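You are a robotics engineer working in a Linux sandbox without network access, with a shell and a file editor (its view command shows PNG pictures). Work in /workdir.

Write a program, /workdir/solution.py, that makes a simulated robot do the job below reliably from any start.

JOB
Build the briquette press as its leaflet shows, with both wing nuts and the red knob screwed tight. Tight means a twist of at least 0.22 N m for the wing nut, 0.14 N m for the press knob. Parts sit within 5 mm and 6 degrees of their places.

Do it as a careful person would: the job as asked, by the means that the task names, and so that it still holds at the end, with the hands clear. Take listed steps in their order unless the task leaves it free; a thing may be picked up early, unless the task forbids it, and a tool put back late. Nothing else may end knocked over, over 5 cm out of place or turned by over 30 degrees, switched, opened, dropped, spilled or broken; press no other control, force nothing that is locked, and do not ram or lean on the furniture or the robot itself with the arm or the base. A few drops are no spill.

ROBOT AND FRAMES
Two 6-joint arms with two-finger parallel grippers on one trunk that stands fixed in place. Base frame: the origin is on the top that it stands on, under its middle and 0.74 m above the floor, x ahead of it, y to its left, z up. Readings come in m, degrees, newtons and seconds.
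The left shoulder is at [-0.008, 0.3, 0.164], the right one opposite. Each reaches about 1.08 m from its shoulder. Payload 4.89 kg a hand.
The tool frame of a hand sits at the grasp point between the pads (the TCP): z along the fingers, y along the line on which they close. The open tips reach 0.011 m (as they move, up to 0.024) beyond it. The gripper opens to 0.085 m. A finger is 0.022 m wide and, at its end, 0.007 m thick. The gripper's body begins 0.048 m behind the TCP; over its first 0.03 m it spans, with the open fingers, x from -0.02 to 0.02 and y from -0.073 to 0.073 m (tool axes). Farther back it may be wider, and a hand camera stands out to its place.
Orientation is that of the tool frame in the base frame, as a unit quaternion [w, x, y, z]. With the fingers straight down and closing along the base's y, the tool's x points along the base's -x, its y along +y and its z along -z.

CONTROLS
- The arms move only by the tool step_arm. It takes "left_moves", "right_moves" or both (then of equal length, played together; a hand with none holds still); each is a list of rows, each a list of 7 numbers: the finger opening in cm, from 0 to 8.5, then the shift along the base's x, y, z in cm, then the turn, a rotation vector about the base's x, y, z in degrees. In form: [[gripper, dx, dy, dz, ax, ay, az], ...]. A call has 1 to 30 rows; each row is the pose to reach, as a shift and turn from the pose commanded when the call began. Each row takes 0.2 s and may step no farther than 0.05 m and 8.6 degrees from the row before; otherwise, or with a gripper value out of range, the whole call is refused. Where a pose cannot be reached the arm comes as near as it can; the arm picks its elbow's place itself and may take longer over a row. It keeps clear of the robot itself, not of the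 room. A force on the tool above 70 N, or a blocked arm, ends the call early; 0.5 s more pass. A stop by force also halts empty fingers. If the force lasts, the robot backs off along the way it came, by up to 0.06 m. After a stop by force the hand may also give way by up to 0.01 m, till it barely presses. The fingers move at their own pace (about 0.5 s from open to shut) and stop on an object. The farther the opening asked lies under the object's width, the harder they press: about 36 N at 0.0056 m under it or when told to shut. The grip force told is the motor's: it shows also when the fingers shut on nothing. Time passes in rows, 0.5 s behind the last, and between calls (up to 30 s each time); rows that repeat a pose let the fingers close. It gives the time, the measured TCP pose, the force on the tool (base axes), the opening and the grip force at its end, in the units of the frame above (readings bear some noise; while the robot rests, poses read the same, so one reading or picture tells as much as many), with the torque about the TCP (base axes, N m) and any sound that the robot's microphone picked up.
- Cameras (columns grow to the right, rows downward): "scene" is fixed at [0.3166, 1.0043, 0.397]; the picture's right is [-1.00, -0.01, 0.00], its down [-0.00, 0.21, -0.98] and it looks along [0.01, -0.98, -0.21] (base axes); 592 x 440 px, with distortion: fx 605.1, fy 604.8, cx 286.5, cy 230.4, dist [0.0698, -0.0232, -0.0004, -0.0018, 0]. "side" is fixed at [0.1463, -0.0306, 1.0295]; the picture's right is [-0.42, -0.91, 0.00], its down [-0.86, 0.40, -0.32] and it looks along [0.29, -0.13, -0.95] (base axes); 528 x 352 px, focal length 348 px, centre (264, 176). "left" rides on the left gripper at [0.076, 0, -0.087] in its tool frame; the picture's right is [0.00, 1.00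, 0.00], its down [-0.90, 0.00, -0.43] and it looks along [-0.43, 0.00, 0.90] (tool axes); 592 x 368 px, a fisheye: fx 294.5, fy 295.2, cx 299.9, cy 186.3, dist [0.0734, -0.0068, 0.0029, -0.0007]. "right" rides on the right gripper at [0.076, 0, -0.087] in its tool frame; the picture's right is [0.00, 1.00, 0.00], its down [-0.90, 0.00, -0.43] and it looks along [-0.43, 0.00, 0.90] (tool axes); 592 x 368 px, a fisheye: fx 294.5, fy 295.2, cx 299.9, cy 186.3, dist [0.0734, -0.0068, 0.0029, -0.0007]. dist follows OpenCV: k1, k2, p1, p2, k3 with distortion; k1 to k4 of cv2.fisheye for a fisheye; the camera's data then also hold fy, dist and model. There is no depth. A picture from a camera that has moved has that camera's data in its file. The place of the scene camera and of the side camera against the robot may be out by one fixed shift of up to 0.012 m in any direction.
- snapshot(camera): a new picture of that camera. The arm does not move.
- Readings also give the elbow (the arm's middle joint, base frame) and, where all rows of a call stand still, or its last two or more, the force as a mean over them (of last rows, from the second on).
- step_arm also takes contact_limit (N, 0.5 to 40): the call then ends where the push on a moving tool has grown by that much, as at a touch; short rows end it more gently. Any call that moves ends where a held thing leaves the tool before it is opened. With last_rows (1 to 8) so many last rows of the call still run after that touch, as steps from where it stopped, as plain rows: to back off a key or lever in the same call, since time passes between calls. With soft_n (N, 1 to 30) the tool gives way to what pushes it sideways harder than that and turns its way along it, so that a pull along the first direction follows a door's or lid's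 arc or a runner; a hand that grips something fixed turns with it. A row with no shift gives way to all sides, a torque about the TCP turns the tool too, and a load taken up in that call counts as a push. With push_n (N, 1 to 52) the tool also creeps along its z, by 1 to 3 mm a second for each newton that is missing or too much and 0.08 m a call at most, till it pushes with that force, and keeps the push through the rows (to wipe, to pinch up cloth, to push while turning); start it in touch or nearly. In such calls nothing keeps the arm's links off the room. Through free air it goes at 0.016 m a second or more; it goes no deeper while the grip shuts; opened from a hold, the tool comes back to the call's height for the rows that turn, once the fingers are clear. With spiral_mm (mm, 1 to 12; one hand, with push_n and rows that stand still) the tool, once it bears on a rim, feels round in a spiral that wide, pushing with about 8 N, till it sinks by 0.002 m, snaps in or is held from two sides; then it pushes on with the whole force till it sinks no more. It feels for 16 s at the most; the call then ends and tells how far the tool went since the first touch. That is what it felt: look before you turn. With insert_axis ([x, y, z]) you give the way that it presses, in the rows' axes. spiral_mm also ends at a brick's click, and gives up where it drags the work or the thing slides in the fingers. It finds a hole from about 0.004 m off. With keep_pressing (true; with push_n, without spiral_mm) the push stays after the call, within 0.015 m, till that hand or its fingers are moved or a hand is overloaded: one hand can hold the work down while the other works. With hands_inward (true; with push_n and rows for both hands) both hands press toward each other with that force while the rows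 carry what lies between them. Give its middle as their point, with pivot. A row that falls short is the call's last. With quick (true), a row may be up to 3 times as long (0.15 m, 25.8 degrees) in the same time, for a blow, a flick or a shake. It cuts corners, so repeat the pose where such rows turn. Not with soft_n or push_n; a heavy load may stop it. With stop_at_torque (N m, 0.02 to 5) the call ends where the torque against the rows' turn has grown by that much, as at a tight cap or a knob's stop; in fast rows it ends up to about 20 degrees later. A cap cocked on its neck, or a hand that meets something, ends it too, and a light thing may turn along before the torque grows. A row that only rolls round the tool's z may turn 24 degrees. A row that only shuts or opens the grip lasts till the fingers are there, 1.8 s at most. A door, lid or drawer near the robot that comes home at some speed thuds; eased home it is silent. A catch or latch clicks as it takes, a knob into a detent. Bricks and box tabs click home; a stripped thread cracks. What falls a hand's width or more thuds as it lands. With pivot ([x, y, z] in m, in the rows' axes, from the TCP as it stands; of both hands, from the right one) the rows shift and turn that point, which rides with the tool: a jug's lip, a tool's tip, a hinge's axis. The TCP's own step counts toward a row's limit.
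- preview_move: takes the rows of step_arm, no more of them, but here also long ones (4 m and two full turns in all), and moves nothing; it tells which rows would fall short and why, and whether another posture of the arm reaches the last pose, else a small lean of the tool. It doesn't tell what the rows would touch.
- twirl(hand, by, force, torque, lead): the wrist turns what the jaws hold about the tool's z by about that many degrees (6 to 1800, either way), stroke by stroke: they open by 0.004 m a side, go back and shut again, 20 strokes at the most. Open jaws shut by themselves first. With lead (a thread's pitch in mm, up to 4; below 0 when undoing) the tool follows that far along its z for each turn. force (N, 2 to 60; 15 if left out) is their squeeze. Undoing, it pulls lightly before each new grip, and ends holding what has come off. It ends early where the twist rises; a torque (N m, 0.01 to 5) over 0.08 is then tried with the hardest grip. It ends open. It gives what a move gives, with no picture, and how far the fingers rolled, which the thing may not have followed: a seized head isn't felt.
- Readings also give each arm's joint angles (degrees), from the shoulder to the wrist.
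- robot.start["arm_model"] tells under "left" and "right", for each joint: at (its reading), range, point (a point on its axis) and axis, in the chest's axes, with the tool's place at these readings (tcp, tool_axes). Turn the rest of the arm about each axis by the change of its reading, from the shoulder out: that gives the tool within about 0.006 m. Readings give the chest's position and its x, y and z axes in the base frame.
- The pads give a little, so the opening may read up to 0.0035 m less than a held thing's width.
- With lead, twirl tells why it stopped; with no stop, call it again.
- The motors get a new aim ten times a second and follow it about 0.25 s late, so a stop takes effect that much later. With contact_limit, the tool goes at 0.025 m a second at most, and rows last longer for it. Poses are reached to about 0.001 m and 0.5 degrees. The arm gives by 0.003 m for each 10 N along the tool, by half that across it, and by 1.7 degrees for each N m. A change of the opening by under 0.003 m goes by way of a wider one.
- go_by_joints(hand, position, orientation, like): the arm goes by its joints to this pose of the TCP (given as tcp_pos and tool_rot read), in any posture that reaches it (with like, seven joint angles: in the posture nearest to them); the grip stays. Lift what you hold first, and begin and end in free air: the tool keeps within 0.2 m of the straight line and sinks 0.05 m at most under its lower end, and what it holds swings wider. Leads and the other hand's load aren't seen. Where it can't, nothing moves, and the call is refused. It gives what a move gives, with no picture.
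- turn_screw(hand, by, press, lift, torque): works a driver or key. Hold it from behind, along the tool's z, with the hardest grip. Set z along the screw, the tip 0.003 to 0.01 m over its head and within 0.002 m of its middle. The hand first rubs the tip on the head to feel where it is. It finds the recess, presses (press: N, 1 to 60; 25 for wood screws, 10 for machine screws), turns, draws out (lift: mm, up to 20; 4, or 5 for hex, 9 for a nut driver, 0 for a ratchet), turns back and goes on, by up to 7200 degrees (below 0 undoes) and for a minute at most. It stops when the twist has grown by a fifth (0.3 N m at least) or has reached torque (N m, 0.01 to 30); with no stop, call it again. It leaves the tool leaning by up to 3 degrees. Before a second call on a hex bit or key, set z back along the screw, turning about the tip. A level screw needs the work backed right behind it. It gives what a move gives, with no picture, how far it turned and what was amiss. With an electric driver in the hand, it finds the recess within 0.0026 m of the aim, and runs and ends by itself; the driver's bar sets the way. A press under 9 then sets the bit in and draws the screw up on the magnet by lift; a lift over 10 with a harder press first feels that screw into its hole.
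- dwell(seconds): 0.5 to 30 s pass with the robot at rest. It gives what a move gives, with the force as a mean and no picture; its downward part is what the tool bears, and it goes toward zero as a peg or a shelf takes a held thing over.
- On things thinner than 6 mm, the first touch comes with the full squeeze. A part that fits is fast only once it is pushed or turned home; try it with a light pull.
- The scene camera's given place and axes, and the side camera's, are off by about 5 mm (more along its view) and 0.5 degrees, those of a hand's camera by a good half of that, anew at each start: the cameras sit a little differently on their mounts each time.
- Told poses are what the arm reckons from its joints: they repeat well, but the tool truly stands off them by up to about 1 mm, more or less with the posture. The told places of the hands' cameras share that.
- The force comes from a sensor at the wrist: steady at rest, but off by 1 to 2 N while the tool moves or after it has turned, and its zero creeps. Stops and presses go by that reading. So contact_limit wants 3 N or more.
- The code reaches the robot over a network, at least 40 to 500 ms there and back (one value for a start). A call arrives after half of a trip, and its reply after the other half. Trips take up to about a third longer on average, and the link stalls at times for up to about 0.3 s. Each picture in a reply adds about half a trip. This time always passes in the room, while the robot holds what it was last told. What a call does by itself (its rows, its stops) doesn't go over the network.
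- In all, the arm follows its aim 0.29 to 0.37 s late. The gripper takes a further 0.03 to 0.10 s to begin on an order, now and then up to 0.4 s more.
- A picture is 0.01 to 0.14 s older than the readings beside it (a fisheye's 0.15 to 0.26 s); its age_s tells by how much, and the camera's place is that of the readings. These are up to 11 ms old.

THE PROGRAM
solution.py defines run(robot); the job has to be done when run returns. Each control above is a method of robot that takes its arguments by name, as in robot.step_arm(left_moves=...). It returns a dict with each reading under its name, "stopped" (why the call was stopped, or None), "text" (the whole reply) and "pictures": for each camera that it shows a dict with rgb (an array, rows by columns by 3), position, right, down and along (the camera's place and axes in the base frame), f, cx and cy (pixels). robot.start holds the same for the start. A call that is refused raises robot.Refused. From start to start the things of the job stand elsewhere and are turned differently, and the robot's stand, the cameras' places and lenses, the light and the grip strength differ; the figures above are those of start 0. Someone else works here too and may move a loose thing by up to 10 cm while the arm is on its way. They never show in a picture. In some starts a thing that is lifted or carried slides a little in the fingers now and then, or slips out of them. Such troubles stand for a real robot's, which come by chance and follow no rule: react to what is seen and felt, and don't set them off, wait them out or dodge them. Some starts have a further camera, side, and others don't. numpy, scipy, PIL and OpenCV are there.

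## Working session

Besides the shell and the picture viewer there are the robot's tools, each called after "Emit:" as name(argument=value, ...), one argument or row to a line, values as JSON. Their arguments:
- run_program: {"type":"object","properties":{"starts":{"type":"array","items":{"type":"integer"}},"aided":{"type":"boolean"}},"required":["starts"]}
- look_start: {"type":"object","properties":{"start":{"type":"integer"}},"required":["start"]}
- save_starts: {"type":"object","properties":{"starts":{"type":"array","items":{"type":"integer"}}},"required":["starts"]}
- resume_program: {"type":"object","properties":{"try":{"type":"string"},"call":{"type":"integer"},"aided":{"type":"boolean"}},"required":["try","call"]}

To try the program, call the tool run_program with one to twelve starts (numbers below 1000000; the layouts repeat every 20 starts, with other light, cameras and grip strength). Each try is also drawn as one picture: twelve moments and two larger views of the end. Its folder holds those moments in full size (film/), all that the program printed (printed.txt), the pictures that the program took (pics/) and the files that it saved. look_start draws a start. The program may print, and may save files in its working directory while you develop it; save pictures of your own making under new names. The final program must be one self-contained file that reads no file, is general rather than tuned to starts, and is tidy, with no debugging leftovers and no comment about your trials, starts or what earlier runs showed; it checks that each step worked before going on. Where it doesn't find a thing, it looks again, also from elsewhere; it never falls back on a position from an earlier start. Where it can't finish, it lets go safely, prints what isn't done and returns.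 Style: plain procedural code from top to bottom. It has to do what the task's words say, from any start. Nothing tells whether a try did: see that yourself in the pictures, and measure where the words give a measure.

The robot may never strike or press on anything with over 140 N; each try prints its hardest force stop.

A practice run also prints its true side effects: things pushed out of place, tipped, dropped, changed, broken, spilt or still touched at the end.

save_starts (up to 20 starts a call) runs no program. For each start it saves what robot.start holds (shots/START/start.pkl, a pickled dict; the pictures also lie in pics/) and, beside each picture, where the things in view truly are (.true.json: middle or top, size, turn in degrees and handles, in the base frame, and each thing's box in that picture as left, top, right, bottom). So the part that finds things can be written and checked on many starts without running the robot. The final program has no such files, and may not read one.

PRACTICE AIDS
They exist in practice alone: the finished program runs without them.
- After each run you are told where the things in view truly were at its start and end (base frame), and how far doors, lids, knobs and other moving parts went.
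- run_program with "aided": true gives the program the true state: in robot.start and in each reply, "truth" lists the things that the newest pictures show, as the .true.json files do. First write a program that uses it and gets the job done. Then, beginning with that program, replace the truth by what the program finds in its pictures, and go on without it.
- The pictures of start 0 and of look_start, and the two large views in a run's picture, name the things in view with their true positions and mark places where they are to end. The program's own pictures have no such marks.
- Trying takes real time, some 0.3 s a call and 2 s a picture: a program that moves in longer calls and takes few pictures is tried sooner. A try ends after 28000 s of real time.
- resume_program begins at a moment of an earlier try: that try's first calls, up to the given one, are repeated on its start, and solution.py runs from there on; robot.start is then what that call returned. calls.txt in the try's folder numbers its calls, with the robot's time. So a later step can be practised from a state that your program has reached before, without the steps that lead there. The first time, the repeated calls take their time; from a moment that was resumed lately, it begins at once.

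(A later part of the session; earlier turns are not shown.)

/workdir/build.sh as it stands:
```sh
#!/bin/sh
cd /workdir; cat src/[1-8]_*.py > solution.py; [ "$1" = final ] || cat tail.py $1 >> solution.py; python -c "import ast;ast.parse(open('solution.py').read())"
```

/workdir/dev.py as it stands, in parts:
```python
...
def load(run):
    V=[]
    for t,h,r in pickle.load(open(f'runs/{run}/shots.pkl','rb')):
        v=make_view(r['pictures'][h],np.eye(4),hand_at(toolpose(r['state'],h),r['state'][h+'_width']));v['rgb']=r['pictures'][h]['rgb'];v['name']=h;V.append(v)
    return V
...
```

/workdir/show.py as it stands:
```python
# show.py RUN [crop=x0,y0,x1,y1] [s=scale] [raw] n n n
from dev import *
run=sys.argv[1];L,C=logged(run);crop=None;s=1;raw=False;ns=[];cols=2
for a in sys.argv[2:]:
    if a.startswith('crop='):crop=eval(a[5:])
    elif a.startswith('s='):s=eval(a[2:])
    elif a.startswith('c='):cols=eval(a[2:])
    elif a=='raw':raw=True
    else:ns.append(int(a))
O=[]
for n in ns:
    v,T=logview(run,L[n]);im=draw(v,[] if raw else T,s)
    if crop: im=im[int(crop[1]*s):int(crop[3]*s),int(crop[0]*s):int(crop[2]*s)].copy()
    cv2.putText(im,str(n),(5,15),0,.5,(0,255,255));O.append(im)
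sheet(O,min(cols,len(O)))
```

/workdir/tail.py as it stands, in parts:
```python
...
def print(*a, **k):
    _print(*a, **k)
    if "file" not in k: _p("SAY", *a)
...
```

```bash
cd /workdir && ./build.sh && for s in 42 43; do echo == $s; grep -nE "SAY|INJECT|fallen|PICK|!|REFUSED" runs/021_start$s/log.txt | tail -42 | cut -c1-220; done
```

```text
== 42
14:[59 116] PICK r pin [506. 107.  55.] tilt 0 lean 0 cost 4.0 w 10 -> [ 376. -175.   54.] 0/0
23:[74 146] PICK r pin [506. 151.  55.] tilt 0 lean 0 cost 3.9 w 10 -> [ 374. -111.   54.] 0/0
32:[87 167] SAY Trouble with a pin: there is no room to grip it.
34:[96 210] PICK r pin [431.  49.   6.] tilt 91 lean 0 cost 9.2 w 0 -> [456.  93.   6.] 91/0
39:[109 264]   fallen pin 3 cpu 7 [454.  82.   5.] tilt 90 e 22 lk 1.09 truth-est [-2.5 -0.5 -0. ] tilt 90
40:[117 286]   fallen pin 4 cpu 7 [449.  84.   6.] tilt 89 e 27 lk 0.79 truth-est [ 3.1 -1.9 -0.9] tilt 90
41:[119 286] PICK r pin [449.  84.   6.] tilt 89 lean 19 cost 18.7 w 10 -> [264.  92.   5.] 90/20
45:[126 311] INJECT pin row 5 [347.   83.9 148.3]
46:[127 315]    ! step_arm  {'heard': 'thud'}
47:[127 315] SAY Trouble with a pin: it left the fingers.
50:[135 332]   fallen pin 3 cpu 6 [359. 102.   5.] tilt 90 e 11 lk 1.27 truth-est [-3.   0.1 -0.2] tilt 90
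51:[143 353]   fallen pin 4 cpu 5
54:[163 390]   fallen pin 13 cpu 19 [359.  91.   7.] tilt 88 e 81 lk 0.79 truth-est [-3.4 10.6 -2. ] tilt 90
55:[172 430]   fallen pin 4 cpu 9
56:[172 430] SAY Trouble with a pin: none is in sight.
59:[179 451]   fallen pin 3 cpu 5 [359. 102.   5.] tilt 89 e 16 lk 1.14 truth-est [-2.9 -0.2 -0.2] tilt 90
60:[187 472]   fallen pin 4 cpu 6 [-55. 198.   5.] tilt 90 e 30 lk 0.81 truth-est [411.4 -96.2  -0. ] tilt 90
61:[192 492] PICK l pin [-55. 198.   5.] tilt 90 lean 10 cost 6.0 w 10 -> [144. 140.   5.] 90/10
63:[194 498] SAY Trouble with a pin: a part is not where it was seen before.
64:[199 518]    ! step_arm  {'m can': 'row 18 (row 18: the arm would meet the other arm'}
65:[199 518] SAY Trouble with a pin: the arm fell short.
66:[200 519]    ! step_arm  {'m can': 'row 1 (row 1: the arm would meet the other arm'}
67:[201 520]    ! step_arm  {'m can': 'row 2 (row 2: the arm would meet the other arm'}
68:[201 520] SAY Trouble with a pin: the arm fell short.
69:[202 521]    ! step_arm  {'m can': 'row 1 (row 1: the arm would meet the other arm'}
70:[203 522]    ! step_arm  {'m can': 'row 2 (row 2: the arm would meet the other arm'}
71:[203 522] SAY Trouble with a pin: the arm fell short.
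72:[204 523]    ! step_arm  {'m can': 'row 1 (row 1: the arm would meet the other arm'}
73:[205 524]    ! step_arm  {'m can': 'row 2 (row 2: the arm would meet the other arm'}
74:[205 524] SAY Trouble with a pin: the arm fell short.
75:[206 525]    ! step_arm  {'m can': 'row 1 (row 1: the arm would meet the other arm'}
76:[207 526]    ! step_arm  {'m can': 'row 2 (row 2: the arm would meet the other arm'}
77:[207 526] SAY Trouble with a pin: the arm fell short.
78:[208 527]    ! step_arm  {'m can': 'row 1 (row 1: the arm would meet the other arm'}
79:[209 528]    ! step_arm  {'m can': 'row 2 (row 2: the arm would meet the other arm'}
80:[209 528] SAY Trouble with a pin: the arm fell short.
81:[210 528]    ! step_arm  {'m can': 'row 1 (row 1: the arm would meet the other arm'}
82:[211 530]    ! step_arm  {'m can': 'row 2 (row 2: the arm would meet the other arm'}
83:[211 530] SAY Trouble with a pin: the arm fell short.
84:[212 530]    ! step_arm  {'m can': 'row 1 (row 1: the arm would meet the other arm'}
85:[213 535] SAY Not fitted: pin, disc, disc, disc, pipe, pipe, pipe, plate, nut, nut, plunger, plunger, plunger, bar, knob
86:[213 535] SAY t 535.0 calls 213 cpu 197
== 43
187:[438 1185] PICK l nut [ 270. -428.   13.] tilt 0 lean 0 cost 9.1 w 18 -> [391. -40. 120.] 0/0
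188:[439 1191]    ! step_arm  {'m can': 'row 22 (row 22: joint 3 at its end (1 is at the shoulder)'}
189:[439 1191] SAY Trouble with a nut: the arm fell short.
190:[440 1192]    ! step_arm  {'m can': 'row 1 (row 1: joint 3 at its end (1 is at the shoulder)'}
192:[454 1239] PICK l nut [ 270. -428.   13.] tilt 0 lean 0 cost 9.1 w 18 -> [390. -40. 120.] 0/0
193:[455 1245]    ! step_arm  {'m can': 'row 22 (row 22: joint 3 at its end (1 is at the shoulder)'}
194:[455 1245] SAY Trouble with a nut: the arm fell short.
195:[456 1246]    ! step_arm  {'m can': 'row 1 (row 1: joint 3 at its end (1 is at the shoulder)'}
197:[470 1292] PICK l nut [ 270. -428.   13.] tilt 0 lean 0 cost 9.1 w 18 -> [391. -40. 120.] 0/0
198:[471 1299]    ! step_arm  {'m can': 'row 22 (row 22: joint 3 at its end (1 is at the shoulder)'}
199:[471 1299] SAY Trouble with a nut: the arm fell short.
200:[472 1300]    ! step_arm  {'m can': 'row 1 (row 1: joint 3 at its end (1 is at the shoulder)'}
202:[486 1346] PICK l nut [ 270. -428.   13.] tilt 0 lean 0 cost 9.1 w 18 -> [391. -40. 120.] 0/0
203:[487 1352]    ! step_arm  {'m can': 'row 22 (row 22: joint 3 at its end (1 is at the shoulder)'}
204:[487 1352] SAY Trouble with a nut: the arm fell short.
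205:[488 1354]    ! step_arm  {'m can': 'row 1 (row 1: joint 3 at its end (1 is at the shoulder)'}
207:[502 1400] PICK l nut [ 270. -428.   13.] tilt 0 lean 0 cost 9.1 w 18 -> [390. -40. 120.] 0/0
208:[503 1406]    ! step_arm  {'m can': 'row 22 (row 22: joint 3 at its end (1 is at the shoulder)'}
209:[503 1406] SAY Trouble with a nut: the arm fell short.
210:[504 1407]    ! step_arm  {'m can': 'row 1 (row 1: joint 3 at its end (1 is at the shoulder)'}
212:[518 1453] PICK l nut [ 270. -428.   13.] tilt 0 lean 0 cost 9.1 w 18 -> [390. -40. 120.] 0/0
213:[519 1459]    ! step_arm  {'m can': 'row 22 (row 22: joint 3 at its end (1 is at the shoulder)'}
214:[519 1459] SAY Trouble with a nut: the arm fell short.
215:[520 1460]    ! step_arm  {'m can': 'row 1 (row 1: joint 3 at its end (1 is at the shoulder)'}
217:[534 1506] PICK l nut [ 270. -428.   13.] tilt 0 lean 0 cost 9.1 w 18 -> [390. -40. 120.] 0/0
218:[535 1513]    ! step_arm  {'m can': 'row 22 (row 22: joint 3 at its end (1 is at the shoulder)'}
219:[535 1513] SAY Trouble with a nut: the arm fell short.
220:[536 1514]    ! step_arm  {'m can': 'row 1 (row 1: joint 3 at its end (1 is at the shoulder)'}
222:[550 1560] PICK l nut [ 270. -428.   13.] tilt 0 lean 0 cost 9.1 w 18 -> [390. -40. 120.] 0/0
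223:[551 1566]    ! step_arm  {'m can': 'row 22 (row 22: joint 3 at its end (1 is at the shoulder)'}
224:[551 1566] SAY Trouble with a nut: the arm fell short.
225:[552 1568]    ! step_arm  {'m can': 'row 1 (row 1: joint 3 at its end (1 is at the shoulder)'}
227:[566 1614] PICK l nut [ 270. -428.   13.] tilt 0 lean 0 cost 9.1 w 18 -> [390. -40. 120.] 0/0
228:[567 1620]    ! step_arm  {'m can': 'row 22 (row 22: joint 3 at its end (1 is at the shoulder)'}
229:[567 1620] SAY Trouble with a nut: the arm fell short.
230:[568 1622]    ! step_arm  {'m can': 'row 1 (row 1: joint 3 at its end (1 is at the shoulder)'}
232:[582 1667] PICK l nut [ 270. -428.   13.] tilt 0 lean 0 cost 9.1 w 18 -> [390. -40. 120.] 0/0
233:[583 1674]    ! step_arm  {'m can': 'row 22 (row 22: joint 3 at its end (1 is at the shoulder)'}
234:[583 1674] SAY Trouble with a nut: the arm fell short.
235:[584 1675]    ! step_arm  {'m can': 'row 1 (row 1: joint 3 at its end (1 is at the shoulder)'}
236:[585 1680] SAY Not fitted: nut, nut, plunger, plunger, plunger, bar, knob
237:[585 1680] SAY t 1680.4 calls 585 cpu 273
```

Emit:
run_program(
  starts=[15,18,5,8,10,13],
  aided=true,
)

```text
start 15: the program ran to its end; ended at 1763 s after 857 calls; force stops 0; side effects: none; picture: runs/022_start15/film.png
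truly, at the start (base frame, m): press base middle [0.364, -0.17, 0.054], turned -92.0 degrees; core pin middle [0.538, 0.119, 0.055], turned -105.0 degrees; ejector disc middle [0.198, 0.041, 0.008], turned -109.0 degrees; press pipe middle [0.332, 0.174, 0.038], turned -70.0 degrees; hollow plunger middle [0.417, -0.34, 0.056], turned -91.0 degrees; core pin middle [0.526, 0.077, 0.055], turned -105.0 degrees; ejector disc middle [0.231, 0.15, 0.008], turned -92.0 degrees; press pipe middle [0.43, 0.086, 0.038], turned -84.0 degrees; hollow plunger middle [0.41, -0.464, 0.056], turned -89.0 degrees; core pin middle [0.515, 0.035, 0.055], turned -105.0 degrees; ejector disc middle [0.337, 0.038, 0.008], turned -129.0 degrees; press pipe middle [0.448, 0.171, 0.038], turned -101.0 degrees; hollow plunger middle [0.493, -0.334, 0.056], turned -62.0 degrees; guide plate middle [0.235, -0.154, 0.017], turned -84.0 degrees; press bar middle [0.511, -0.2, 0.016], turned -99.0 degrees; wing nut middle [0.289, -0.338, 0.013], turned -77.0 degrees
truly, at the end (base frame, m): press base middle [0.364, -0.17, 0.054], turned -92.0 degrees; core pin middle [0.365, -0.106, 0.054], turned -112.0 degrees; ejector disc middle [0.366, -0.105, 0.032], turned -90.0 degrees; press pipe middle [0.364, -0.17, 0.062], turned -104.0 degrees; hollow plunger middle [0.366, -0.105, 0.096], turned -85.0 degrees; core pin middle [0.364, -0.169, 0.054], turned -123.0 degrees; ejector disc middle [0.365, -0.17, 0.032], turned -140.0 degrees; press pipe middle [0.362, -0.234, 0.062], turned -104.0 degrees; hollow plunger middle [0.364, -0.234, 0.096], turned -40.0 degrees; core pin middle [0.362, -0.234, 0.054], turned -122.0 degrees; ejector disc middle [0.362, -0.234, 0.032], turned 169.0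 degrees; press pipe middle [0.366, -0.105, 0.062], turned -134.0 degrees; hollow plunger middle [0.365, -0.169, 0.096], turned -51.0 degrees; guide plate middle [0.363, -0.17, 0.094], turned -92.0 degrees; press bar middle [0.364, -0.169, 0.156], turned 114.0 degrees; wing nut middle [0.36, -0.283, 0.112], turned -77.0 degrees
Trouble with a disc: the fingers did not close on it.
Trouble with a plunger: it left the fingers.
Trouble with a knob: the base is not where it was seen before.
Trouble with a knob: the arm fell short.
Trouble with a knob: the arm fell short.
Trouble putting it back: the arm fell short.
Trouble with a knob: it left the fingers.
Trouble with a knob: it does not go down onto its seat.
Trouble with a knob: it does not go down onto its seat.
Trouble with a knob: it left the fingers.
The press is built, with both wing nuts and the knob tight.
t 1762.6 calls 857 cpu 314

start 18: the program ran to its end; ended at 1704 s after 726 calls; force stops 0; side effects: none; picture: runs/022_start18/film.png
truly, at the start (base frame, m): press base middle [0.377, -0.155, 0.054], turned -95.0 degrees; core pin middle [0.512, 0.089, 0.055], turned -98.0 degrees; ejector disc middle [0.156, -0.032, 0.008], turned -91.0 degrees; press pipe middle [0.333, 0.12, 0.038], turned -89.0 degrees; hollow plunger middle [0.422, -0.338, 0.056], turned -104.0 degrees; core pin middle [0.506, 0.045, 0.055], turned -98.0 degrees; ejector disc middle [0.24, 0.043, 0.008], turned -56.0 degrees; press pipe middle [0.413, 0.058, 0.038], turned -100.0 degrees; hollow plunger middle [0.35, -0.455, 0.056], turned -82.0 degrees; core pin middle [0.5, 0.002, 0.055], turned -98.0 degrees; ejector disc middle [0.323, 0.036, 0.008], turned -71.0 degrees; press pipe middle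 [0.446, 0.162, 0.038], turned -57.0 degrees; hollow plunger middle [0.49, -0.292, 0.056], turned -59.0 degrees; guide plate middle [0.237, -0.143, 0.017], turned -89.0 degrees; press bar middle [0.5, -0.155, 0.016], turned -104.0 degrees; wing nut middle [0.249, -0.321, 0.013], turned -97.0 degrees
truly, at the end (base frame, m): press base middle [0.377, -0.155, 0.054], turned -95.0 degrees; ejector disc middle [0.383, -0.092, 0.032], turned -130.0 degrees; press pipe middle [0.378, -0.155, 0.062], turned -124.0 degrees; hollow plunger middle [0.377, -0.155, 0.096], turned -99.0 degrees; core pin middle [0.377, -0.155, 0.054], turned -105.0 degrees; ejector disc middle [0.377, -0.155, 0.032], turned -93.0 degrees; press pipe middle [0.373, -0.219, 0.062], turned -95.0 degrees; hollow plunger middle [0.373, -0.22, 0.096], turned 29.0 degrees; core pin middle [0.371, -0.219, 0.054], turned -115.0 degrees; ejector disc middle [0.372, -0.219, 0.032], turned -70.0 degrees; press pipe middle [0.384, -0.091, 0.062], turned -72.0 degrees; hollow plunger middle [0.382, -0.091, 0.096], turned -62.0 degrees; guide plate middle [0.378, -0.154, 0.094], turned -95.0 degrees; press bar middle [0.377, -0.361, 0.019], turned -28.0 degrees; wing nut middle [0.387, -0.042, 0.112], turned -69.0 degrees; wing nut middle [0.367, -0.269, 0.112], turned -73.0 degrees
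Trouble with a knob: the base is not where it was seen before.
Trouble putting it back: it met something on the way down.
Trouble with a knob: the arm fell short.
Trouble with a knob: the arm fell short.
Trouble with a knob: it met something on the way down.
Trouble with a knob: the arm fell short.
Trouble with a knob: the arm fell short.
Trouble with a knob: the arm fell short.
Trouble with a knob: it met something on the way down.
Trouble with a knob: the arm fell short.
Trouble with a knob: it met something on the way down.
Trouble with a knob: the arm fell short.
Trouble with a knob: it met something on the way down.
Not fitted: knob
t 1703.8 calls 726 cpu 330

start 5: the program ran to its end; ended at 1341 s after 679 calls; force stops 0; side effects: none; picture: runs/022_start5/film.png
truly, at the start (base frame, m): press base middle [0.38, -0.155, 0.054], turned -84.0 degrees; core pin middle [0.498, 0.105, 0.055], turned -103.0 degrees; ejector disc middle [0.161, 0.003, 0.008], turned -54.0 degrees; press pipe middle [0.311, 0.162, 0.038], turned -93.0 degrees; hollow plunger middle [0.396, -0.343, 0.056], turned -87.0 degrees; core pin middle [0.489, 0.062, 0.055], turned -103.0 degrees; ejector disc middle [0.188, 0.132, 0.008], turned -110.0 degrees; press pipe middle [0.402, 0.066, 0.038], turned -98.0 degrees; hollow plunger middle [0.403, -0.428, 0.056], turned -79.0 degrees; core pin middle [0.479, 0.019, 0.055], turned -103.0 degrees; ejector disc middle [0.247, 0.072, 0.008], turned -98.0 degrees; press pipe middle [0.392, 0.131, 0.038], turned -75.0 degrees; hollow plunger middle [0.509, -0.436, 0.056], turned -62.0 degrees; guide plate middle [0.262, -0.13, 0.017], turned -88.0 degrees; press bar middle [0.501, -0.229, 0.016], turned -75.0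 degrees; wing nut middle [0.22, -0.345, 0.013], turned -47.0 degrees
truly, at the end (base frame, m): press base middle [0.379, -0.155, 0.054], turned -84.0 degrees; core pin middle [0.373, -0.091, 0.054], turned -117.0 degrees; ejector disc middle [0.386, -0.219, 0.032], turned -67.0 degrees; press pipe middle [0.373, -0.091, 0.062], turned -118.0 degrees; hollow plunger middle [0.375, -0.09, 0.097], turned -78.0 degrees; core pin middle [0.38, -0.155, 0.054], turned -114.0 degrees; ejector disc middle [0.374, -0.091, 0.032], turned -145.0 degrees; press pipe middle [0.386, -0.219, 0.062], turned -123.0 degrees; hollow plunger middle [0.38, -0.155, 0.096], turned -78.0 degrees; core pin middle [0.386, -0.218, 0.054], turned -124.0 degrees; ejector disc middle [0.381, -0.156, 0.032], turned -136.0 degrees; press pipe middle [0.381, -0.155, 0.062], turned -102.0 degrees; hollow plunger middle [0.386, -0.22, 0.096], turned 3.0 degrees; guide plate middle [0.38, -0.154, 0.094], turned -84.0 degrees; press bar middle [0.379, -0.156, 0.156], turned -57.0 degrees; wing nut middle [0.368, -0.042, 0.112], turned -61.0 degrees
Trouble with a nut: there is no room to grip it.
Trouble with a nut: the fingers did not close on it.
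Trouble with a knob: the base is not where it was seen before.
Trouble putting it back: it met something on the way down.
Trouble with a knob: it does not go down onto its seat.
The press is built, with both wing nuts and the knob tight.
t 1341.3 calls 679 cpu 172

start 8: the program ran to its end; ended at 1192 s after 562 calls; force stops 0; side effects: none; picture: runs/022_start8/film.png
truly, at the start (base frame, m): press base middle [0.396, -0.152, 0.054], turned -88.0 degrees; core pin middle [0.491, 0.159, 0.055], turned -97.0 degrees; ejector disc middle [0.267, 0.067, 0.008], turned -88.0 degrees; press pipe middle [0.314, 0.133, 0.038], turned -78.0 degrees; hollow plunger middle [0.475, -0.33, 0.056], turned -116.0 degrees; core pin middle [0.485, 0.115, 0.055], turned -97.0 degrees; ejector disc middle [0.132, 0.06, 0.008], turned -97.0 degrees; press pipe middle [0.499, -0.014, 0.038], turned -86.0 degrees; hollow plunger middle [0.438, -0.439, 0.056], turned -97.0 degrees; core pin middle [0.48, 0.072, 0.055], turned -97.0 degrees; ejector disc middle [0.354, 0.061, 0.008], turned -55.0 degrees; press pipe middle [0.415, 0.13, 0.038], turned -89.0 degrees; hollow plunger middle [0.41, -0.381, 0.056], turned -99.0 degrees; guide plate middle [0.227, -0.137, 0.017], turned -88.0 degrees; press bar middle [0.517, -0.199, 0.016], turned -94.0 degrees; wing nut middle [0.147, -0.302, 0.013], turned -29.0 degrees
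truly, at the end (base frame, m): press base middle [0.396, -0.152, 0.054], turned -88.0 degrees; core pin middle [0.394, -0.088, 0.054], turned -108.0 degrees; ejector disc middle [0.396, -0.152, 0.032], turned -116.0 degrees; press pipe middle [0.394, -0.088, 0.062], turned -117.0 degrees; hollow plunger middle [0.393, -0.087, 0.096], turned -121.0 degrees; core pin middle [0.396, -0.152, 0.054], turned -119.0 degrees; ejector disc middle [0.394, -0.088, 0.032], turned -134.0 degrees; press pipe middle [0.397, -0.216, 0.062], turned -107.0 degrees; hollow plunger middle [0.399, -0.216, 0.096], turned -84.0 degrees; core pin middle [0.397, -0.216, 0.054], turned -118.0 degrees; ejector disc middle [0.398, -0.216, 0.032], turned -92.0 degrees; press pipe middle [0.396, -0.151, 0.062], turned -117.0 degrees; hollow plunger middle [0.397, -0.151, 0.096], turned -52.0 degrees; guide plate middle [0.396, -0.152, 0.094], turned -88.0 degrees; press bar middle [0.395, -0.15, 0.156], turned -62.0 degrees; wing nut middle [0.399, -0.266, 0.112], turned 17.0 degrees
Trouble with a disc: the fingers did not close on it.
Trouble with a nut: the fingers met something on the way down.
The press is built, with both wing nuts and the knob tight.
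t 1191.9 calls 562 cpu 142

start 10: the program ran to its end; ended at 1491 s after 696 calls; force stops 0; side effects: none; picture: runs/022_start10/film.png
truly, at the start (base frame, m): press base middle [0.386, -0.161, 0.054], turned -97.0 degrees; core pin middle [0.503, 0.079, 0.055], turned -84.0 degrees; ejector disc middle [0.138, -0.079, 0.008], turned -121.0 degrees; press pipe middle [0.319, 0.175, 0.038], turned -96.0 degrees; hollow plunger middle [0.401, -0.357, 0.056], turned -99.0 degrees; core pin middle [0.507, 0.035, 0.055], turned -84.0 degrees; ejector disc middle [0.247, 0.078, 0.008], turned -59.0 degrees; press pipe middle [0.429, 0.022, 0.038], turned -104.0 degrees; hollow plunger middle [0.313, -0.45, 0.056], turned -98.0 degrees; core pin middle [0.512, -0.009, 0.055], turned -84.0 degrees; ejector disc middle [0.309, 0.043, 0.008], turned -75.0 degrees; press pipe middle [0.409, 0.13, 0.038], turned -108.0 degrees; hollow plunger middle [0.523, -0.424, 0.056], turned -89.0 degrees; guide plate middle [0.231, -0.15, 0.017], turned -99.0 degrees; press bar middle [0.503, -0.229, 0.016], turned -92.0 degrees; wing nut middle [0.169, -0.333, 0.013], turned -77.0 degrees
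truly, at the end (base frame, m): press base middle [0.386, -0.162, 0.054], turned -97.0 degrees; core pin middle [0.394, -0.098, 0.054], turned -92.0 degrees; ejector disc middle [0.387, -0.162, 0.032], turned -161.0 degrees; press pipe middle [0.394, -0.098, 0.062], turned -124.0 degrees; hollow plunger middle [0.393, -0.099, 0.096], turned -97.0 degrees; core pin middle [0.386, -0.162, 0.054], turned -98.0 degrees; ejector disc middle [0.395, -0.098, 0.032], turned -88.0 degrees; press pipe middle [0.379, -0.225, 0.062], turned -110.0 degrees; hollow plunger middle [0.379, -0.225, 0.096], turned 14.0 degrees; core pin middle [0.378, -0.225, 0.054], turned -97.0 degrees; ejector disc middle [0.378, -0.225, 0.032], turned -80.0 degrees; press pipe middle [0.386, -0.162, 0.062], turned -134.0 degrees; hollow plunger middle [0.385, -0.161, 0.096], turned -61.0 degrees; guide plate middle [0.386, -0.161, 0.094], turned -97.0 degrees; press bar middle [0.384, -0.161, 0.156], turned -65.0 degrees; wing nut middle [0.372, -0.275, 0.112], turned -69.0 degrees
Trouble with a pipe: a part is not where it was seen before.
Trouble with a knob: the base is not where it was seen before.
Trouble putting it back: it met something on the way down.
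Trouble with a knob: it met something on the way down.
Trouble with a knob: it met something on the way down.
Trouble putting it back: it met something on the way down.
The press is built, with both wing nuts and the knob tight.
t 1490.8 calls 696 cpu 244

start 13: the program ran to its end; ended at 853 s after 462 calls; force stops 0; side effects: none; picture: runs/022_start13/film.png
truly, at the start (base frame, m): press base middle [0.393, -0.137, 0.054], turned -87.0 degrees; core pin middle [0.506, 0.132, 0.055], turned -80.0 degrees; ejector disc middle [0.241, 0.037, 0.008], turned -82.0 degrees; press pipe middle [0.341, 0.171, 0.038], turned -117.0 degrees; hollow plunger middle [0.505, -0.275, 0.056], turned -64.0 degrees; core pin middle [0.514, 0.089, 0.055], turned -80.0 degrees; ejector disc middle [0.174, 0.047, 0.008], turned -69.0 degrees; press pipe middle [0.431, 0.052, 0.038], turned -75.0 degrees; hollow plunger middle [0.44, -0.322, 0.056], turned -53.0 degrees; core pin middle [0.522, 0.046, 0.055], turned -80.0 degrees; ejector disc middle [0.364, 0.054, 0.008], turned -90.0 degrees; press pipe middle [0.439, 0.143, 0.038], turned -107.0 degrees; hollow plunger middle [0.417, -0.453, 0.056], turned -93.0 degrees; guide plate middle [0.245, -0.135, 0.017], turned -75.0 degrees; press bar middle [0.506, -0.125, 0.016], turned -79.0 degrees; wing nut middle [0.193, -0.309, 0.013], turned -92.0 degrees
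truly, at the end (base frame, m): press base middle [0.392, -0.137, 0.054], turned -87.0 degrees; core pin middle [0.389, -0.073, 0.054], turned -79.0 degrees; ejector disc middle [0.392, -0.138, 0.032], turned -122.0 degrees; press pipe middle [0.39, -0.074, 0.062], turned -144.0 degrees; hollow plunger middle [0.505, -0.275, 0.056], turned -64.0 degrees; core pin middle [0.392, -0.137, 0.054], turned -87.0 degrees; ejector disc middle [0.389, -0.074, 0.032], turned -105.0 degrees; press pipe middle [0.396, -0.201, 0.062], turned -72.0 degrees; hollow plunger middle [0.44, -0.322, 0.056], turned -53.0 degrees; core pin middle [0.396, -0.202, 0.054], turned -98.0 degrees; ejector disc middle [0.396, -0.201, 0.032], turned -90.0 degrees; press pipe middle [0.393, -0.137, 0.062], turned -134.0 degrees; hollow plunger middle [0.417, -0.453, 0.056], turned -93.0 degrees; guide plate middle [0.393, -0.137, 0.094], turned -87.0 degrees; press bar middle [0.336, 0.116, 0.016], turned 1.0 degrees; wing nut middle [0.386, -0.024, 0.112], turned -70.0 degrees
Trouble with a nut: the fingers did not close on it.
Not fitted: nut, plunger, plunger, plunger, bar, knob
t 852.6 calls 462 cpu 121
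```

```bash
cd /workdir && awk '/PICK . bar/{c++} c>=2' runs/022_start8/log.txt | cut -c1-260; echo; awk '/PICK . bar/{c++} c>=2' runs/022_start5/log.txt | cut -c1-260; cat calls.py
```

```text
[466 992] PICK r bar [313.  93.  16.] tilt 0 lean 0 cost 6.9 w 36 -> [ 397. -151.  156.] 0/0
[468 997]   seen 1.17 [-0.3 -0.3  0.   0.   0.   0. ] truth-est [-0.6 -1.3  0.5] tilt 0
[470 1003]   down -0.1  [-0.2, -0.7, 0.2]
[471 1005] picked True w 36.0
[473 1010]   in hand 1.11 [ 0.4  1.1  0.2  0.  -0.   0. ] truth-est [-0.7  0.7 -0.2] tilt 1
[473 1010]   base True 0.00 [-0.2 -0.2  0.3]
[475 1013]   in hand 1.07 [ 0.8  0.1 -0.7 -0.   0.3  0. ] truth-est [-1.5 -0.1 -0.5] tilt 0
[475 1013]   base True 0.00 [ 0.  0. -0.]
[477 1018]   down 4.6 stop [-0.3, -0.3, 0.3]
[480 1020]   base True 0.00 [ 0.2 -0.3  0.2]
[480 1020]   seated 1 1.16 [0.4 0.1 0.  0.  0.  0.1] truth-est [-1.3 -0.5  0.5] tilt 0
[482 1020] PICK r knob [ 314. -359.   20.] tilt 0 lean 0 cost 3.0 w 42 -> [ 397. -151.  190.] 0/0
[484 1024]   seen 1.21 [ 0.2 -0.   0.   0.   0.   0. ] 
[486 1030]   down 0.7  [-0.6, 0.3, 0.3]
[487 1032] picked True w 41.6
[489 1037]   in hand 1.12 [ 0.1  0.3 -1.3  0.   0.6  0. ] 
[489 1037]   base True 1.22 [ 0.1  0.3 -0.3]
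[491 1041]   down 5.3 stop [0.1, -0.3, 0.5]
[494 1046]   thread False -0.2
[497 1050]   in hand 0.98 [ 0.8  0.5 -1.1  0.   0.3  0. ] 
[497 1050]   base True 0.65 [-0.1 -0.3 -0.2]
[499 1054]   down 6.2 stop [0.3, -0.5, -1.0]
[502 1059]   thread True -0.2
[550 1171]    ! step_arm stopped in row 13 (right hand): the torque grew by the amount asked {}
[558 1182]   tighten True [0.11, -0.04, -0.04, 0.0, 0.08, 0.19, 0.23, 0.52] z 198.4
[561 1186]   base True 1.02 [-0.4  0.2  0. ]
[561 1186]   seated 1 1.20 [ 1.5  1.   0.   0.   0.  -0. ] 
[562 1192] SAY The press is built, with both wing nuts and the knob tight.
[562 1192] SAY t 1191.9 calls 562 cpu 142

[477 944] PICK r bar [313.  92.  16.] tilt 0 lean 0 cost 7.0 w 36 -> [ 380. -154.  156.] 0/0
[479 948]   seen 1.13 [-0.4 -0.   0.   0.   0.  -0.1] truth-est [-0.2 -1.3  0.5] tilt 0
[481 953]   down 0.1  [-0.9, -0.6, 0.9]
[482 955] picked True w 36.0
[484 961]   in hand 0.97 [ 0.9  0.6 -0.4  0.   0.2 -0. ] truth-est [-0.3 -0.9 -0. ] tilt 0
[484 961]   base True 0.49 [ 0.2 -0.5 -0. ]
[486 964]   in hand 0.99 [-0.  -0.   0.5 -0.   0.   0. ] truth-est [-0.4 -0.9 -0.6] tilt 0
[486 964]   base True 0.00 [ 0.  0. -0.]
[488 968]   down 4.3 stop [0.9, -0.2, -0.4]
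[491 971]   base True 1.21 [0.2 0.3 0. ]
[491 971]   seated 1 1.13 [-0.6 -0.7  0.   0.   0.   0. ] truth-est [-0.4 -1.3  0.5] tilt 0
[493 971] PICK r knob [ 308. -349.   20.] tilt 0 lean 0 cost 2.8 w 42 -> [ 380. -153.  190.] 0/0
[495 974]   seen 1.21 [-0.3  0.2  0.   0.   0.  -0. ] 
[497 980]   down -0.5  [0.0, 0.0, 0.0]
[498 982] picked True w 41.3
[500 987]   in hand 1.08 [-0.2  0.4 -0.2 -0.   0.2 -0. ] 
[500 987]   base True 1.20 [-0.1  0.1 -0.1]
[502 991]   down 4.5 stop [-1.0, -0.5, 0.1]
[505 995]   thread False 0.2
[508 998]   in hand 1.12 [-0.4  0.3  0.4  0.   0.1  0. ] 
[508 998]   base False 0.52 [-0.  0. -0.]
[508 998] SAY Trouble with a knob: the base is not where it was seen before.
[510 1005]   in hand 1.17 [-0.2 -0.3  0.3  0.  -0.   0. ] 
[512 1007]   down 32.3 stop [0.7, 0.0, 0.7]
[512 1007] SAY Trouble putting it back: it met something on the way down.
[520 1023]   base True 1.20 [-0.2  0.   0. ]
[520 1023]   seated 3 NO 0.00
[520 1023]   fallen knob 3 cpu 8 [ 307. -348.   49.] tilt 0 e 83 lk 1.18 
[528 1046]   fallen knob 4 cpu 11 [ 307. -348.   49.] tilt 0 e 101 lk 1.24 
[530 1046] PICK r knob [ 307. -348.   49.] tilt 0 lean 0 cost 3.0 w 42 -> [ 380. -154.  190.] 0/0
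[532 1061]   seen 1.21 [-0.2 -0.7  0.   0.   0.  -0. ] 
[534 1065]   down 0.3  [0.1, 0.1, 0.0]
[535 1067] picked True w 41.6
[537 1072]   in hand 1.14 [-0.   0.1  0.6  0.  -0.1 -0. ] 
[537 1072]   base True 1.13 [-0.1 -0.   0. ]
[539 1076]   down 3.5 stop [0.0, 0.8, -0.4]
[542 1080]   thread False -0.1
[545 1083]   in hand 1.14 [-0.2  0.2  0.1  0.  -0.  -0. ] 
[545 1083]   base True 1.07 [-0.1 -0.3 -0. ]
[547 1087]   down 3.2 stop [-0.3, 0.4, -0.4]
[550 1092]   thread False 0.9
[553 1094]   in hand 1.17 [-0.3 -0.3 -0.1 -0.  -0.1  0. ] 
[553 1094]   base True 1.04 [0.1 0.3 0. ]
[555 1098]   down 3.4 stop [0.0, 0.4, -0.9]
[558 1103]   thread False 0.2
[561 1106]   in hand 1.14 [ 0.5  0.   0.3  0.  -0.1  0. ] 
[561 1106]   base True 1.04 [ 0.  -0.  -0.1]
[563 1110]   down 3.0  [-1.4, -0.6, 3.8]
[566 1114]   thread False 0.4
[569 1117]   in hand 1.14 [-0.2  0.1 -0.1 -0.   0.   0. ] 
[569 1117]   base True 1.00 [-0.1 -0.2  0. ]
[571 1121]   down 3.1 stop [0.5, -0.4, 0.1]
[574 1126]   thread False 0.7
[575 1127] SAY Trouble with a knob: it does not go down onto its seat.
[577 1132]   in hand 1.18 [-0.4 -0.6  0.1 -0.   0.  -0. ] 
[579 1136]   down 2.2 stop [0.4, -0.5, -0.6]
[588 1152]   base True 1.20 [0.1 0.3 0. ]
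[588 1152]   seated 3 NO 0.00
[588 1152]   fallen knob 3 cpu 7 [ 307. -348.   48.] tilt 0 e 80 lk 1.20 
[596 1175]   fallen knob 4 cpu 10 [ 307. -348.   49.] tilt 0 e 100 lk 1.24 
[598 1175] PICK r knob [ 307. -348.   49.] tilt 0 lean 0 cost 3.1 w 42 -> [ 380. -154.  190.] 0/0
[600 1188]   seen 1.21 [-0.3 -0.5  0.   0.   0.   0. ] 
[602 1192]   down 0.6  [0.7, -0.7, 0.4]
[603 1194] picked True w 41.3
[605 1199]   in hand 1.12 [-0.  -0.1  0.3 -0.  -0.  -0. ] 
[605 1199]   base True 0.96 [-0.3 -0.  -0. ]
[607 1203]   down 3.6 stop [-0.5, -0.4, -0.2]
[610 1208]   thread False 0.4
[613 1211]   in hand 1.16 [ 0.4  0.2  0.1  0.  -0.1  0. ] 
[613 1211]   base True 0.99 [ 0.1 -0.3 -0.1]
[615 1215]   down 3.5  [-0.9, 0.2, 3.6]
[618 1219]   thread True 0.0
[666 1322]    ! step_arm stopped in row 18 (right hand): the torque grew by the amount asked {}
[675 1334]   tighten True [0.01, 0.0, 0.0, 0.05, 0.19, 0.22, 0.21, 0.25, 0.25] z 196.2
[678 1337]   base True 0.91 [-0.1  0.3  0.1]
[678 1337]   seated 1 1.21 [-0.6  0.6  0.   0.   0.  -0. ] 
[679 1341] SAY The press is built, with both wing nuts and the knob tight.
[679 1341] SAY t 1341.3 calls 679 cpu 172
import pickle,sys,numpy as np
np.set_printoptions(suppress=True,precision=1,linewidth=200)
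L,C=pickle.load(open(f'runs/{sys.argv[1]}/log.pkl','rb'))
for n,k,kw,r in C:
    if int(sys.argv[2])<=n<=int(sys.argv[3]):
        h='left' if 'left_moves' in kw or kw.get('camera')=='left' else 'right' if k!='dwell' else h
        rows=kw.get(h+'_moves')
        if h+'_tcp_pos' not in r: print(n,k);continue
        print(n,r['clock'],h[0],(len(rows),np.round(rows[-1],2).tolist()) if rows else k,{a[:8]:b for a,b in kw.items() if 'moves' not in a} or '',np.array(r[h+'_tcp_pos'])*1000,'roll',r[h+'_joint angles'][-1],'w%.1f'%(r[h+'_width']*1000),'F',r[h+'_force'],'T',r[h+'_wrist_torque'][2],(r['stopped'] or '')[:30])
```

View /workdir/runs/022_start8/film.png

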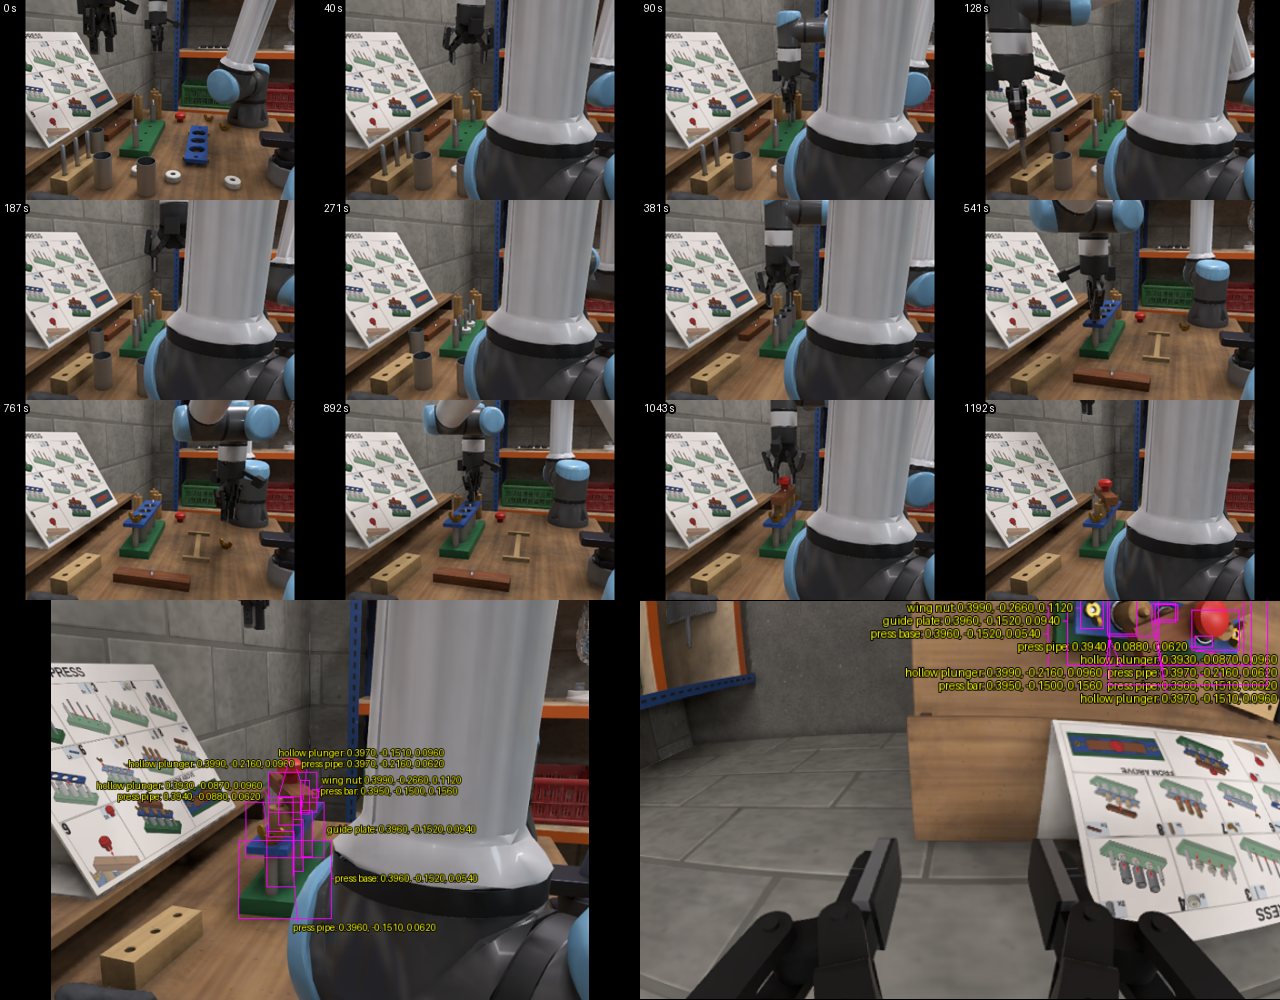

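```bash
cd /workdir && python - <<'E'
import pickle,numpy as np
for s in (8,5,10,15):
    L,C=pickle.load(open(f'runs/022_start{s}/log.pkl','rb'))
    print(s,[(e['n'],x.get('turn',x.get('yaw'))) for e in L[-14:] for x in e['truth'] if x['name']=='press bar'])
print([x for x in L[-1]['truth'] if x['name']=='press bar'])
E
python show.py 022_start8 raw 480 489 497 561; python calls.py 022_start8 489 512;  python calls.py 022_start8 540 562
```

```text
8 [(440, 0.0), (445, 0.0), (450, 0.0), (454, 0.0), (459, 0.0), (464, 0.0), (468, 0.0), (473, -88.0), (475, -88.0), (480, -88.0), (484, -88.0), (489, -88.0), (497, -47.0), (561, -62.0)]
5 [(561, -49.0), (569, -47.0), (577, -91.0), (584, -91.0), (586, -91.0), (588, -91.0), (590, -91.0), (592, -91.0), (594, -91.0), (596, -91.0), (600, -91.0), (605, -40.0), (613, -40.0), (678, -57.0)]
10 [(592, -29.0), (596, -29.0), (601, -28.0), (605, -26.0), (611, -26.0), (613, -26.0), (615, -26.0), (617, -26.0), (619, -26.0), (621, -26.0), (623, -26.0), (627, -26.0), (632, 27.0), (695, -65.0)]
15 [(753, 90.0), (755, 90.0), (757, 90.0), (761, 90.0), (769, 98.0), (771, 98.0), (773, 98.0), (775, 98.0), (777, 98.0), (779, 98.0), (781, 98.0), (785, 98.0), (790, 170.0), (856, 114.0)]
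[{'name': 'press bar', 'centre': [0.364, -0.169, 0.156], 'size': [0.176, 0.036, 0.031], 'yaw': 114.0, 'tilt': 0, 'foot_top_z': [0.14, 0.171]}]
489 snapshot
490 1039.7 r (4, [0.0, -0.08, 0.04, -2.56, -0.56, -0.43, 0.1])  [ 396.5 -151.   210.1] roll 68.8 w41.6 F [-2.8, -0.4, -1.9] T -0.04 
491 1041.3 r (5, [0.0, 0.01, 0.09, -1.22, 0.28, 0.33, -0.41]) {'contact_': 7} [ 395.8 -150.3  203.2] roll 69.2 w41.6 F [0.1, -0.3, 0.5] T -0.02 stopped in row 5 (right hand):
492 1042.5 r (2, [0.0, 0.0, 0.0, -0.0, 0.0, 0.0, -40.83]) {'push_n': 5} [ 396.3 -149.5  202.7] roll 109.6 w41.6 F [1.1, -0.5, 3.9] T 0.06 
493 1045.0 r (8, [0.0, 0.8, 0.02, 0.32, 0.0, 0.0, 0.0]) {'contact_': 4} [ 404.  -149.1  204.7] roll 109.2 w41.6 F [-2.0, -0.4, 0.7] T -0.01 
494 1046.2 r (2, [0.0, -0.77, -0.04, -0.2, 0.25, -0.24, -0.16])  [ 396.5 -149.9  203. ] roll 110.0 w41.6 F [-0.4, 0.0, 1.1] T 0.01 
495 1047.6 r (3, [0.0, 0.0, 0.0, 1.59, 0.0, 0.0, 0.0])  [ 396.6 -150.   218.6] roll 110.0 w41.6 F [0.5, -0.6, -1.0] T 0.0 
496 1050.4 r (9, [0.0, 0.0, -0.07, 1.63, -0.43, 0.01, 41.13])  [ 396.3 -150.7  234.9] roll 68.9 w41.6 F [-1.9, -1.3, -2.1] T -0.05 
497 snapshot
498 1052.7 r (4, [0.0, 0.11, -0.06, -2.62, -0.3, -0.1, -0.39])  [ 397.4 -151.2  208.7] roll 69.1 w41.6 F [-1.8, -0.5, -2.4] T -0.03 
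499 1054.3 r (5, [0.0, -0.0, -0.01, -1.2, -0.3, -0.1, 0.12]) {'contact_': 7} [ 397.3 -150.8  202.9] roll 69.4 w41.6 F [0.3, -0.5, -1.0] T -0.01 stopped in row 4 (right hand):
500 1055.6 r (2, [0.0, 0.0, 0.0, -0.0, 0.0, 0.0, -40.67]) {'push_n': 5} [ 397.8 -150.6  202.5] roll 110.2 w41.6 F [1.4, 1.1, 5.8] T 0.06 
501 1058.2 r (8, [0.0, 0.8, 0.02, 0.32, 0.0, 0.0, 0.0]) {'contact_': 4} [ 404.  -151.4  203.9] roll 109.6 w41.6 F [-1.4, -0.3, -0.1] T 0.0 stopped in row 8 (right hand):
502 1059.4 r (2, [0.0, -0.62, 0.08, -0.14, 0.0, -0.16, -0.16])  [ 398.3 -150.4  202.7] roll 110.0 w41.6 F [-1.4, -0.5, 2.3] T 0.0 
503 1061.5 r (1, [5.3, 0.0, 0.0, 0.0, 0.0, 0.0, 0.0])  [ 398.1 -150.4  202.7] roll 110.0 w53.2 F [-0.5, 0.0, -0.3] T 0.0 
504 1064.0 r (8, [5.3, 0.0, 0.0, -0.0, 0.0, 0.0, 180.0])  [ 398.2 -150.6  201.5] roll -71.0 w53.2 F [-7.3, -4.8, -6.0] T -0.21 
505 1065.8 r (1, [0.0, 0.0, 0.0, 0.0, 0.0, 0.0, 0.0])  [ 398.3 -150.6  201.8] roll -71.1 w41.6 F [-7.1, -4.2, -5.8] T -0.2 
506 1068.9 r (11, [0.0, 0.0, 0.0, 0.03, 0.0, 0.0, -181.09]) {'stop_at_': 0.32999999999999996} [ 398.3 -150.3  201.6] roll 111.2 w41.6 F [6.6, 3.9, 5.8] T 0.2 
507 1070.1 r (1, [5.3, 0.0, 0.0, 0.0, 0.0, 0.0, 0.0])  [ 397.7 -150.1  201.5] roll 111.3 w53.2 F [7.5, 4.1, 5.6] T 0.18 
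508 1072.5 r (8, [5.3, 0.0, 0.0, -0.0, 0.0, 0.0, 180.0])  [ 398.4 -150.2  201.7] roll -70.3 w53.2 F [0.1, -0.5, 0.1] T 0.0 
509 1074.3 r (1, [0.0, 0.0, 0.0, 0.0, 0.0, 0.0, 0.0])  [ 398.4 -150.2  202. ] roll -70.0 w41.6 F [0.0, -0.5, 0.1] T 0.0 
510 1078.0 r (10, [0.0, 0.0, 0.0, -0.06, 0.0, 0.0, -179.98]) {'stop_at_': 0.3} [ 398.4 -150.1  201.4] roll 111.4 w41.6 F [7.6, 4.3, 6.2] T 0.2 
511 1079.2 r (1, [5.3, 0.0, 0.0, 0.0, 0.0, 0.0, 0.0])  [ 398.4 -150.1  201.4] roll 111.4 w53.2 F [7.5, 4.3, 5.9] T 0.17 
512 1081.6 r (8, [5.3, 0.0, 0.0, -0.0, 0.0, 0.0, 180.0])  [ 398.3 -150.3  201.4] roll -70.3 w53.2 F [-0.3, 0.0, 0.7] T -0.01 
540 1144.3 r (8, [5.3, 0.0, 0.0, -0.0, 0.0, 0.0, 180.0])  [ 398.5 -149.6  197. ] roll -69.8 w53.2 F [0.0, -0.5, -0.3] T -0.01 
541 1145.5 r (1, [0.0, 0.0, 0.0, 0.0, 0.0, 0.0, 0.0])  [ 398.3 -149.7  197.3] roll -69.7 w41.2 F [0.3, -0.2, -0.2] T 0.0 
542 1150.8 r (18, [0.0, 0.0, 0.0, -0.09, 0.0, 0.0, -179.62]) {'stop_at_': 0.31} [ 398.3 -150.4  196.7] roll 110.8 w41.2 F [6.4, 4.5, 8.4] T 0.2 
543 1152.0 r (1, [5.3, 0.0, 0.0, 0.0, 0.0, 0.0, 0.0])  [ 398.2 -150.4  196.7] roll 110.9 w52.8 F [7.5, 4.9, 5.8] T 0.16 
544 1154.4 r (8, [5.3, 0.0, 0.0, -0.0, 0.0, 0.0, 180.0])  [ 398.4 -150.5  196.3] roll -70.7 w52.8 F [0.2, -0.2, -0.3] T 0.01 
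545 1156.2 r (1, [0.0, 0.0, 0.0, 0.0, 0.0, 0.0, 0.0])  [ 398.3 -150.6  196.5] roll -70.5 w41.2 F [-0.2, 0.0, 0.2] T 0.0 
546 1162.0 r (19, [0.0, 0.0, 0.0, -0.06, 0.0, 0.0, -180.45]) {'stop_at_': 0.27} [ 398.5 -150.1  195.8] roll 111.7 w41.2 F [7.7, 5.0, 5.4] T 0.2 
547 1163.2 r (1, [5.3, 0.0, 0.0, 0.0, 0.0, 0.0, 0.0])  [ 398.5 -150.1  195.8] roll 111.7 w52.8 F [7.7, 4.5, 5.2] T 0.18 
548 1165.7 r (8, [5.3, 0.0, 0.0, -0.0, 0.0, 0.0, 180.0])  [ 398.2 -150.4  195.3] roll -70.0 w52.8 F [0.2, 0.2, 0.1] T 0.01 
549 1167.5 r (1, [0.0, 0.0, 0.0, 0.0, 0.0, 0.0, 0.0])  [ 398.1 -150.4  195.5] roll -69.9 w41.2 F [-0.4, -0.1, 0.4] T 0.0 
550 1170.9 r (18, [0.0, 0.0, 0.0, 0.04, 0.0, 0.0, -179.79]) {'stop_at_': 0.29} [ 397.9 -150.3  195.9] roll 49.5 w41.2 F [5.8, 2.5, 3.5] T 0.12 stopped in row 13 (right hand)
551 1172.1 r (1, [5.3, 0.0, 0.0, 0.0, 0.0, 0.0, 0.0])  [ 398.  -150.4  197. ] roll 49.5 w54.0 F [5.1, 3.0, 3.6] T 0.11 
552 1174.5 r (8, [5.3, 0.0, 0.0, -0.0, 0.0, 0.0, 180.0])  [ 397.9 -150.4  196.6] roll -132.0 w54.0 F [-1.3, -1.1, -1.2] T -0.04 
553 1176.4 r (1, [0.0, 0.0, 0.0, 0.0, 0.0, 0.0, 0.0])  [ 397.8 -150.4  196.6] roll -131.6 w41.2 F [-1.0, -0.7, -1.4] T -0.04 
554 1177.6 r (2, [0.0, 0.0, 0.0, -0.0, 0.0, 0.0, -3.0])  [ 397.8 -150.4  196.8] roll -128.9 w41.2 F [-1.5, -0.8, -0.5] T 0.0 
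555 1178.8 r (2, [0.0, 0.0, 0.0, -0.0, 0.0, 0.0, -3.0])  [ 397.8 -150.4  197.5] roll -125.9 w41.2 F [-1.1, -1.2, 1.7] T 0.08 
556 1180.0 r (2, [0.0, 0.0, 0.0, -0.0, 0.0, 0.0, -3.0])  [ 397.5 -150.5  197.5] roll -123.2 w41.2 F [-1.7, -1.9, 2.3] T 0.19 
557 1181.2 r (2, [0.0, 0.0, 0.0, -0.0, 0.0, 0.0, -3.0])  [ 397.6 -150.7  197.6] roll -120.2 w41.2 F [-2.9, -1.9, 2.3] T 0.23 
558 1182.5 r (2, [0.0, 0.0, 0.0, -0.0, 0.0, 0.0, -3.0])  [ 397.6 -150.9  198.4] roll -117.7 w41.2 F [-1.8, -1.9, 3.7] T 0.52 
559 1184.5 r (1, [5.22, 0.0, 0.0, 0.0, 0.0, 0.0, 0.0])  [ 397.6 -150.9  198.4] roll -117.9 w52.0 F [-0.7, -1.1, -0.6] T -0.03 
560 1186.3 r (5, [5.22, 0.06, -0.05, 6.12, 0.0, 0.0, 0.0])  [ 398.4 -150.7  257.8] roll -116.4 w52.0 F [-0.5, -0.8, -1.1] T -0.04 
561 snapshot
562 1191.9 r (21, [5.22, 14.15, -26.93, 16.62, -1.03, 0.59, -136.41])  [ 539.8 -419.8  424.2] roll -16.1 w52.0 F [3.5, 2.3, 2.5] T 0.09 
```

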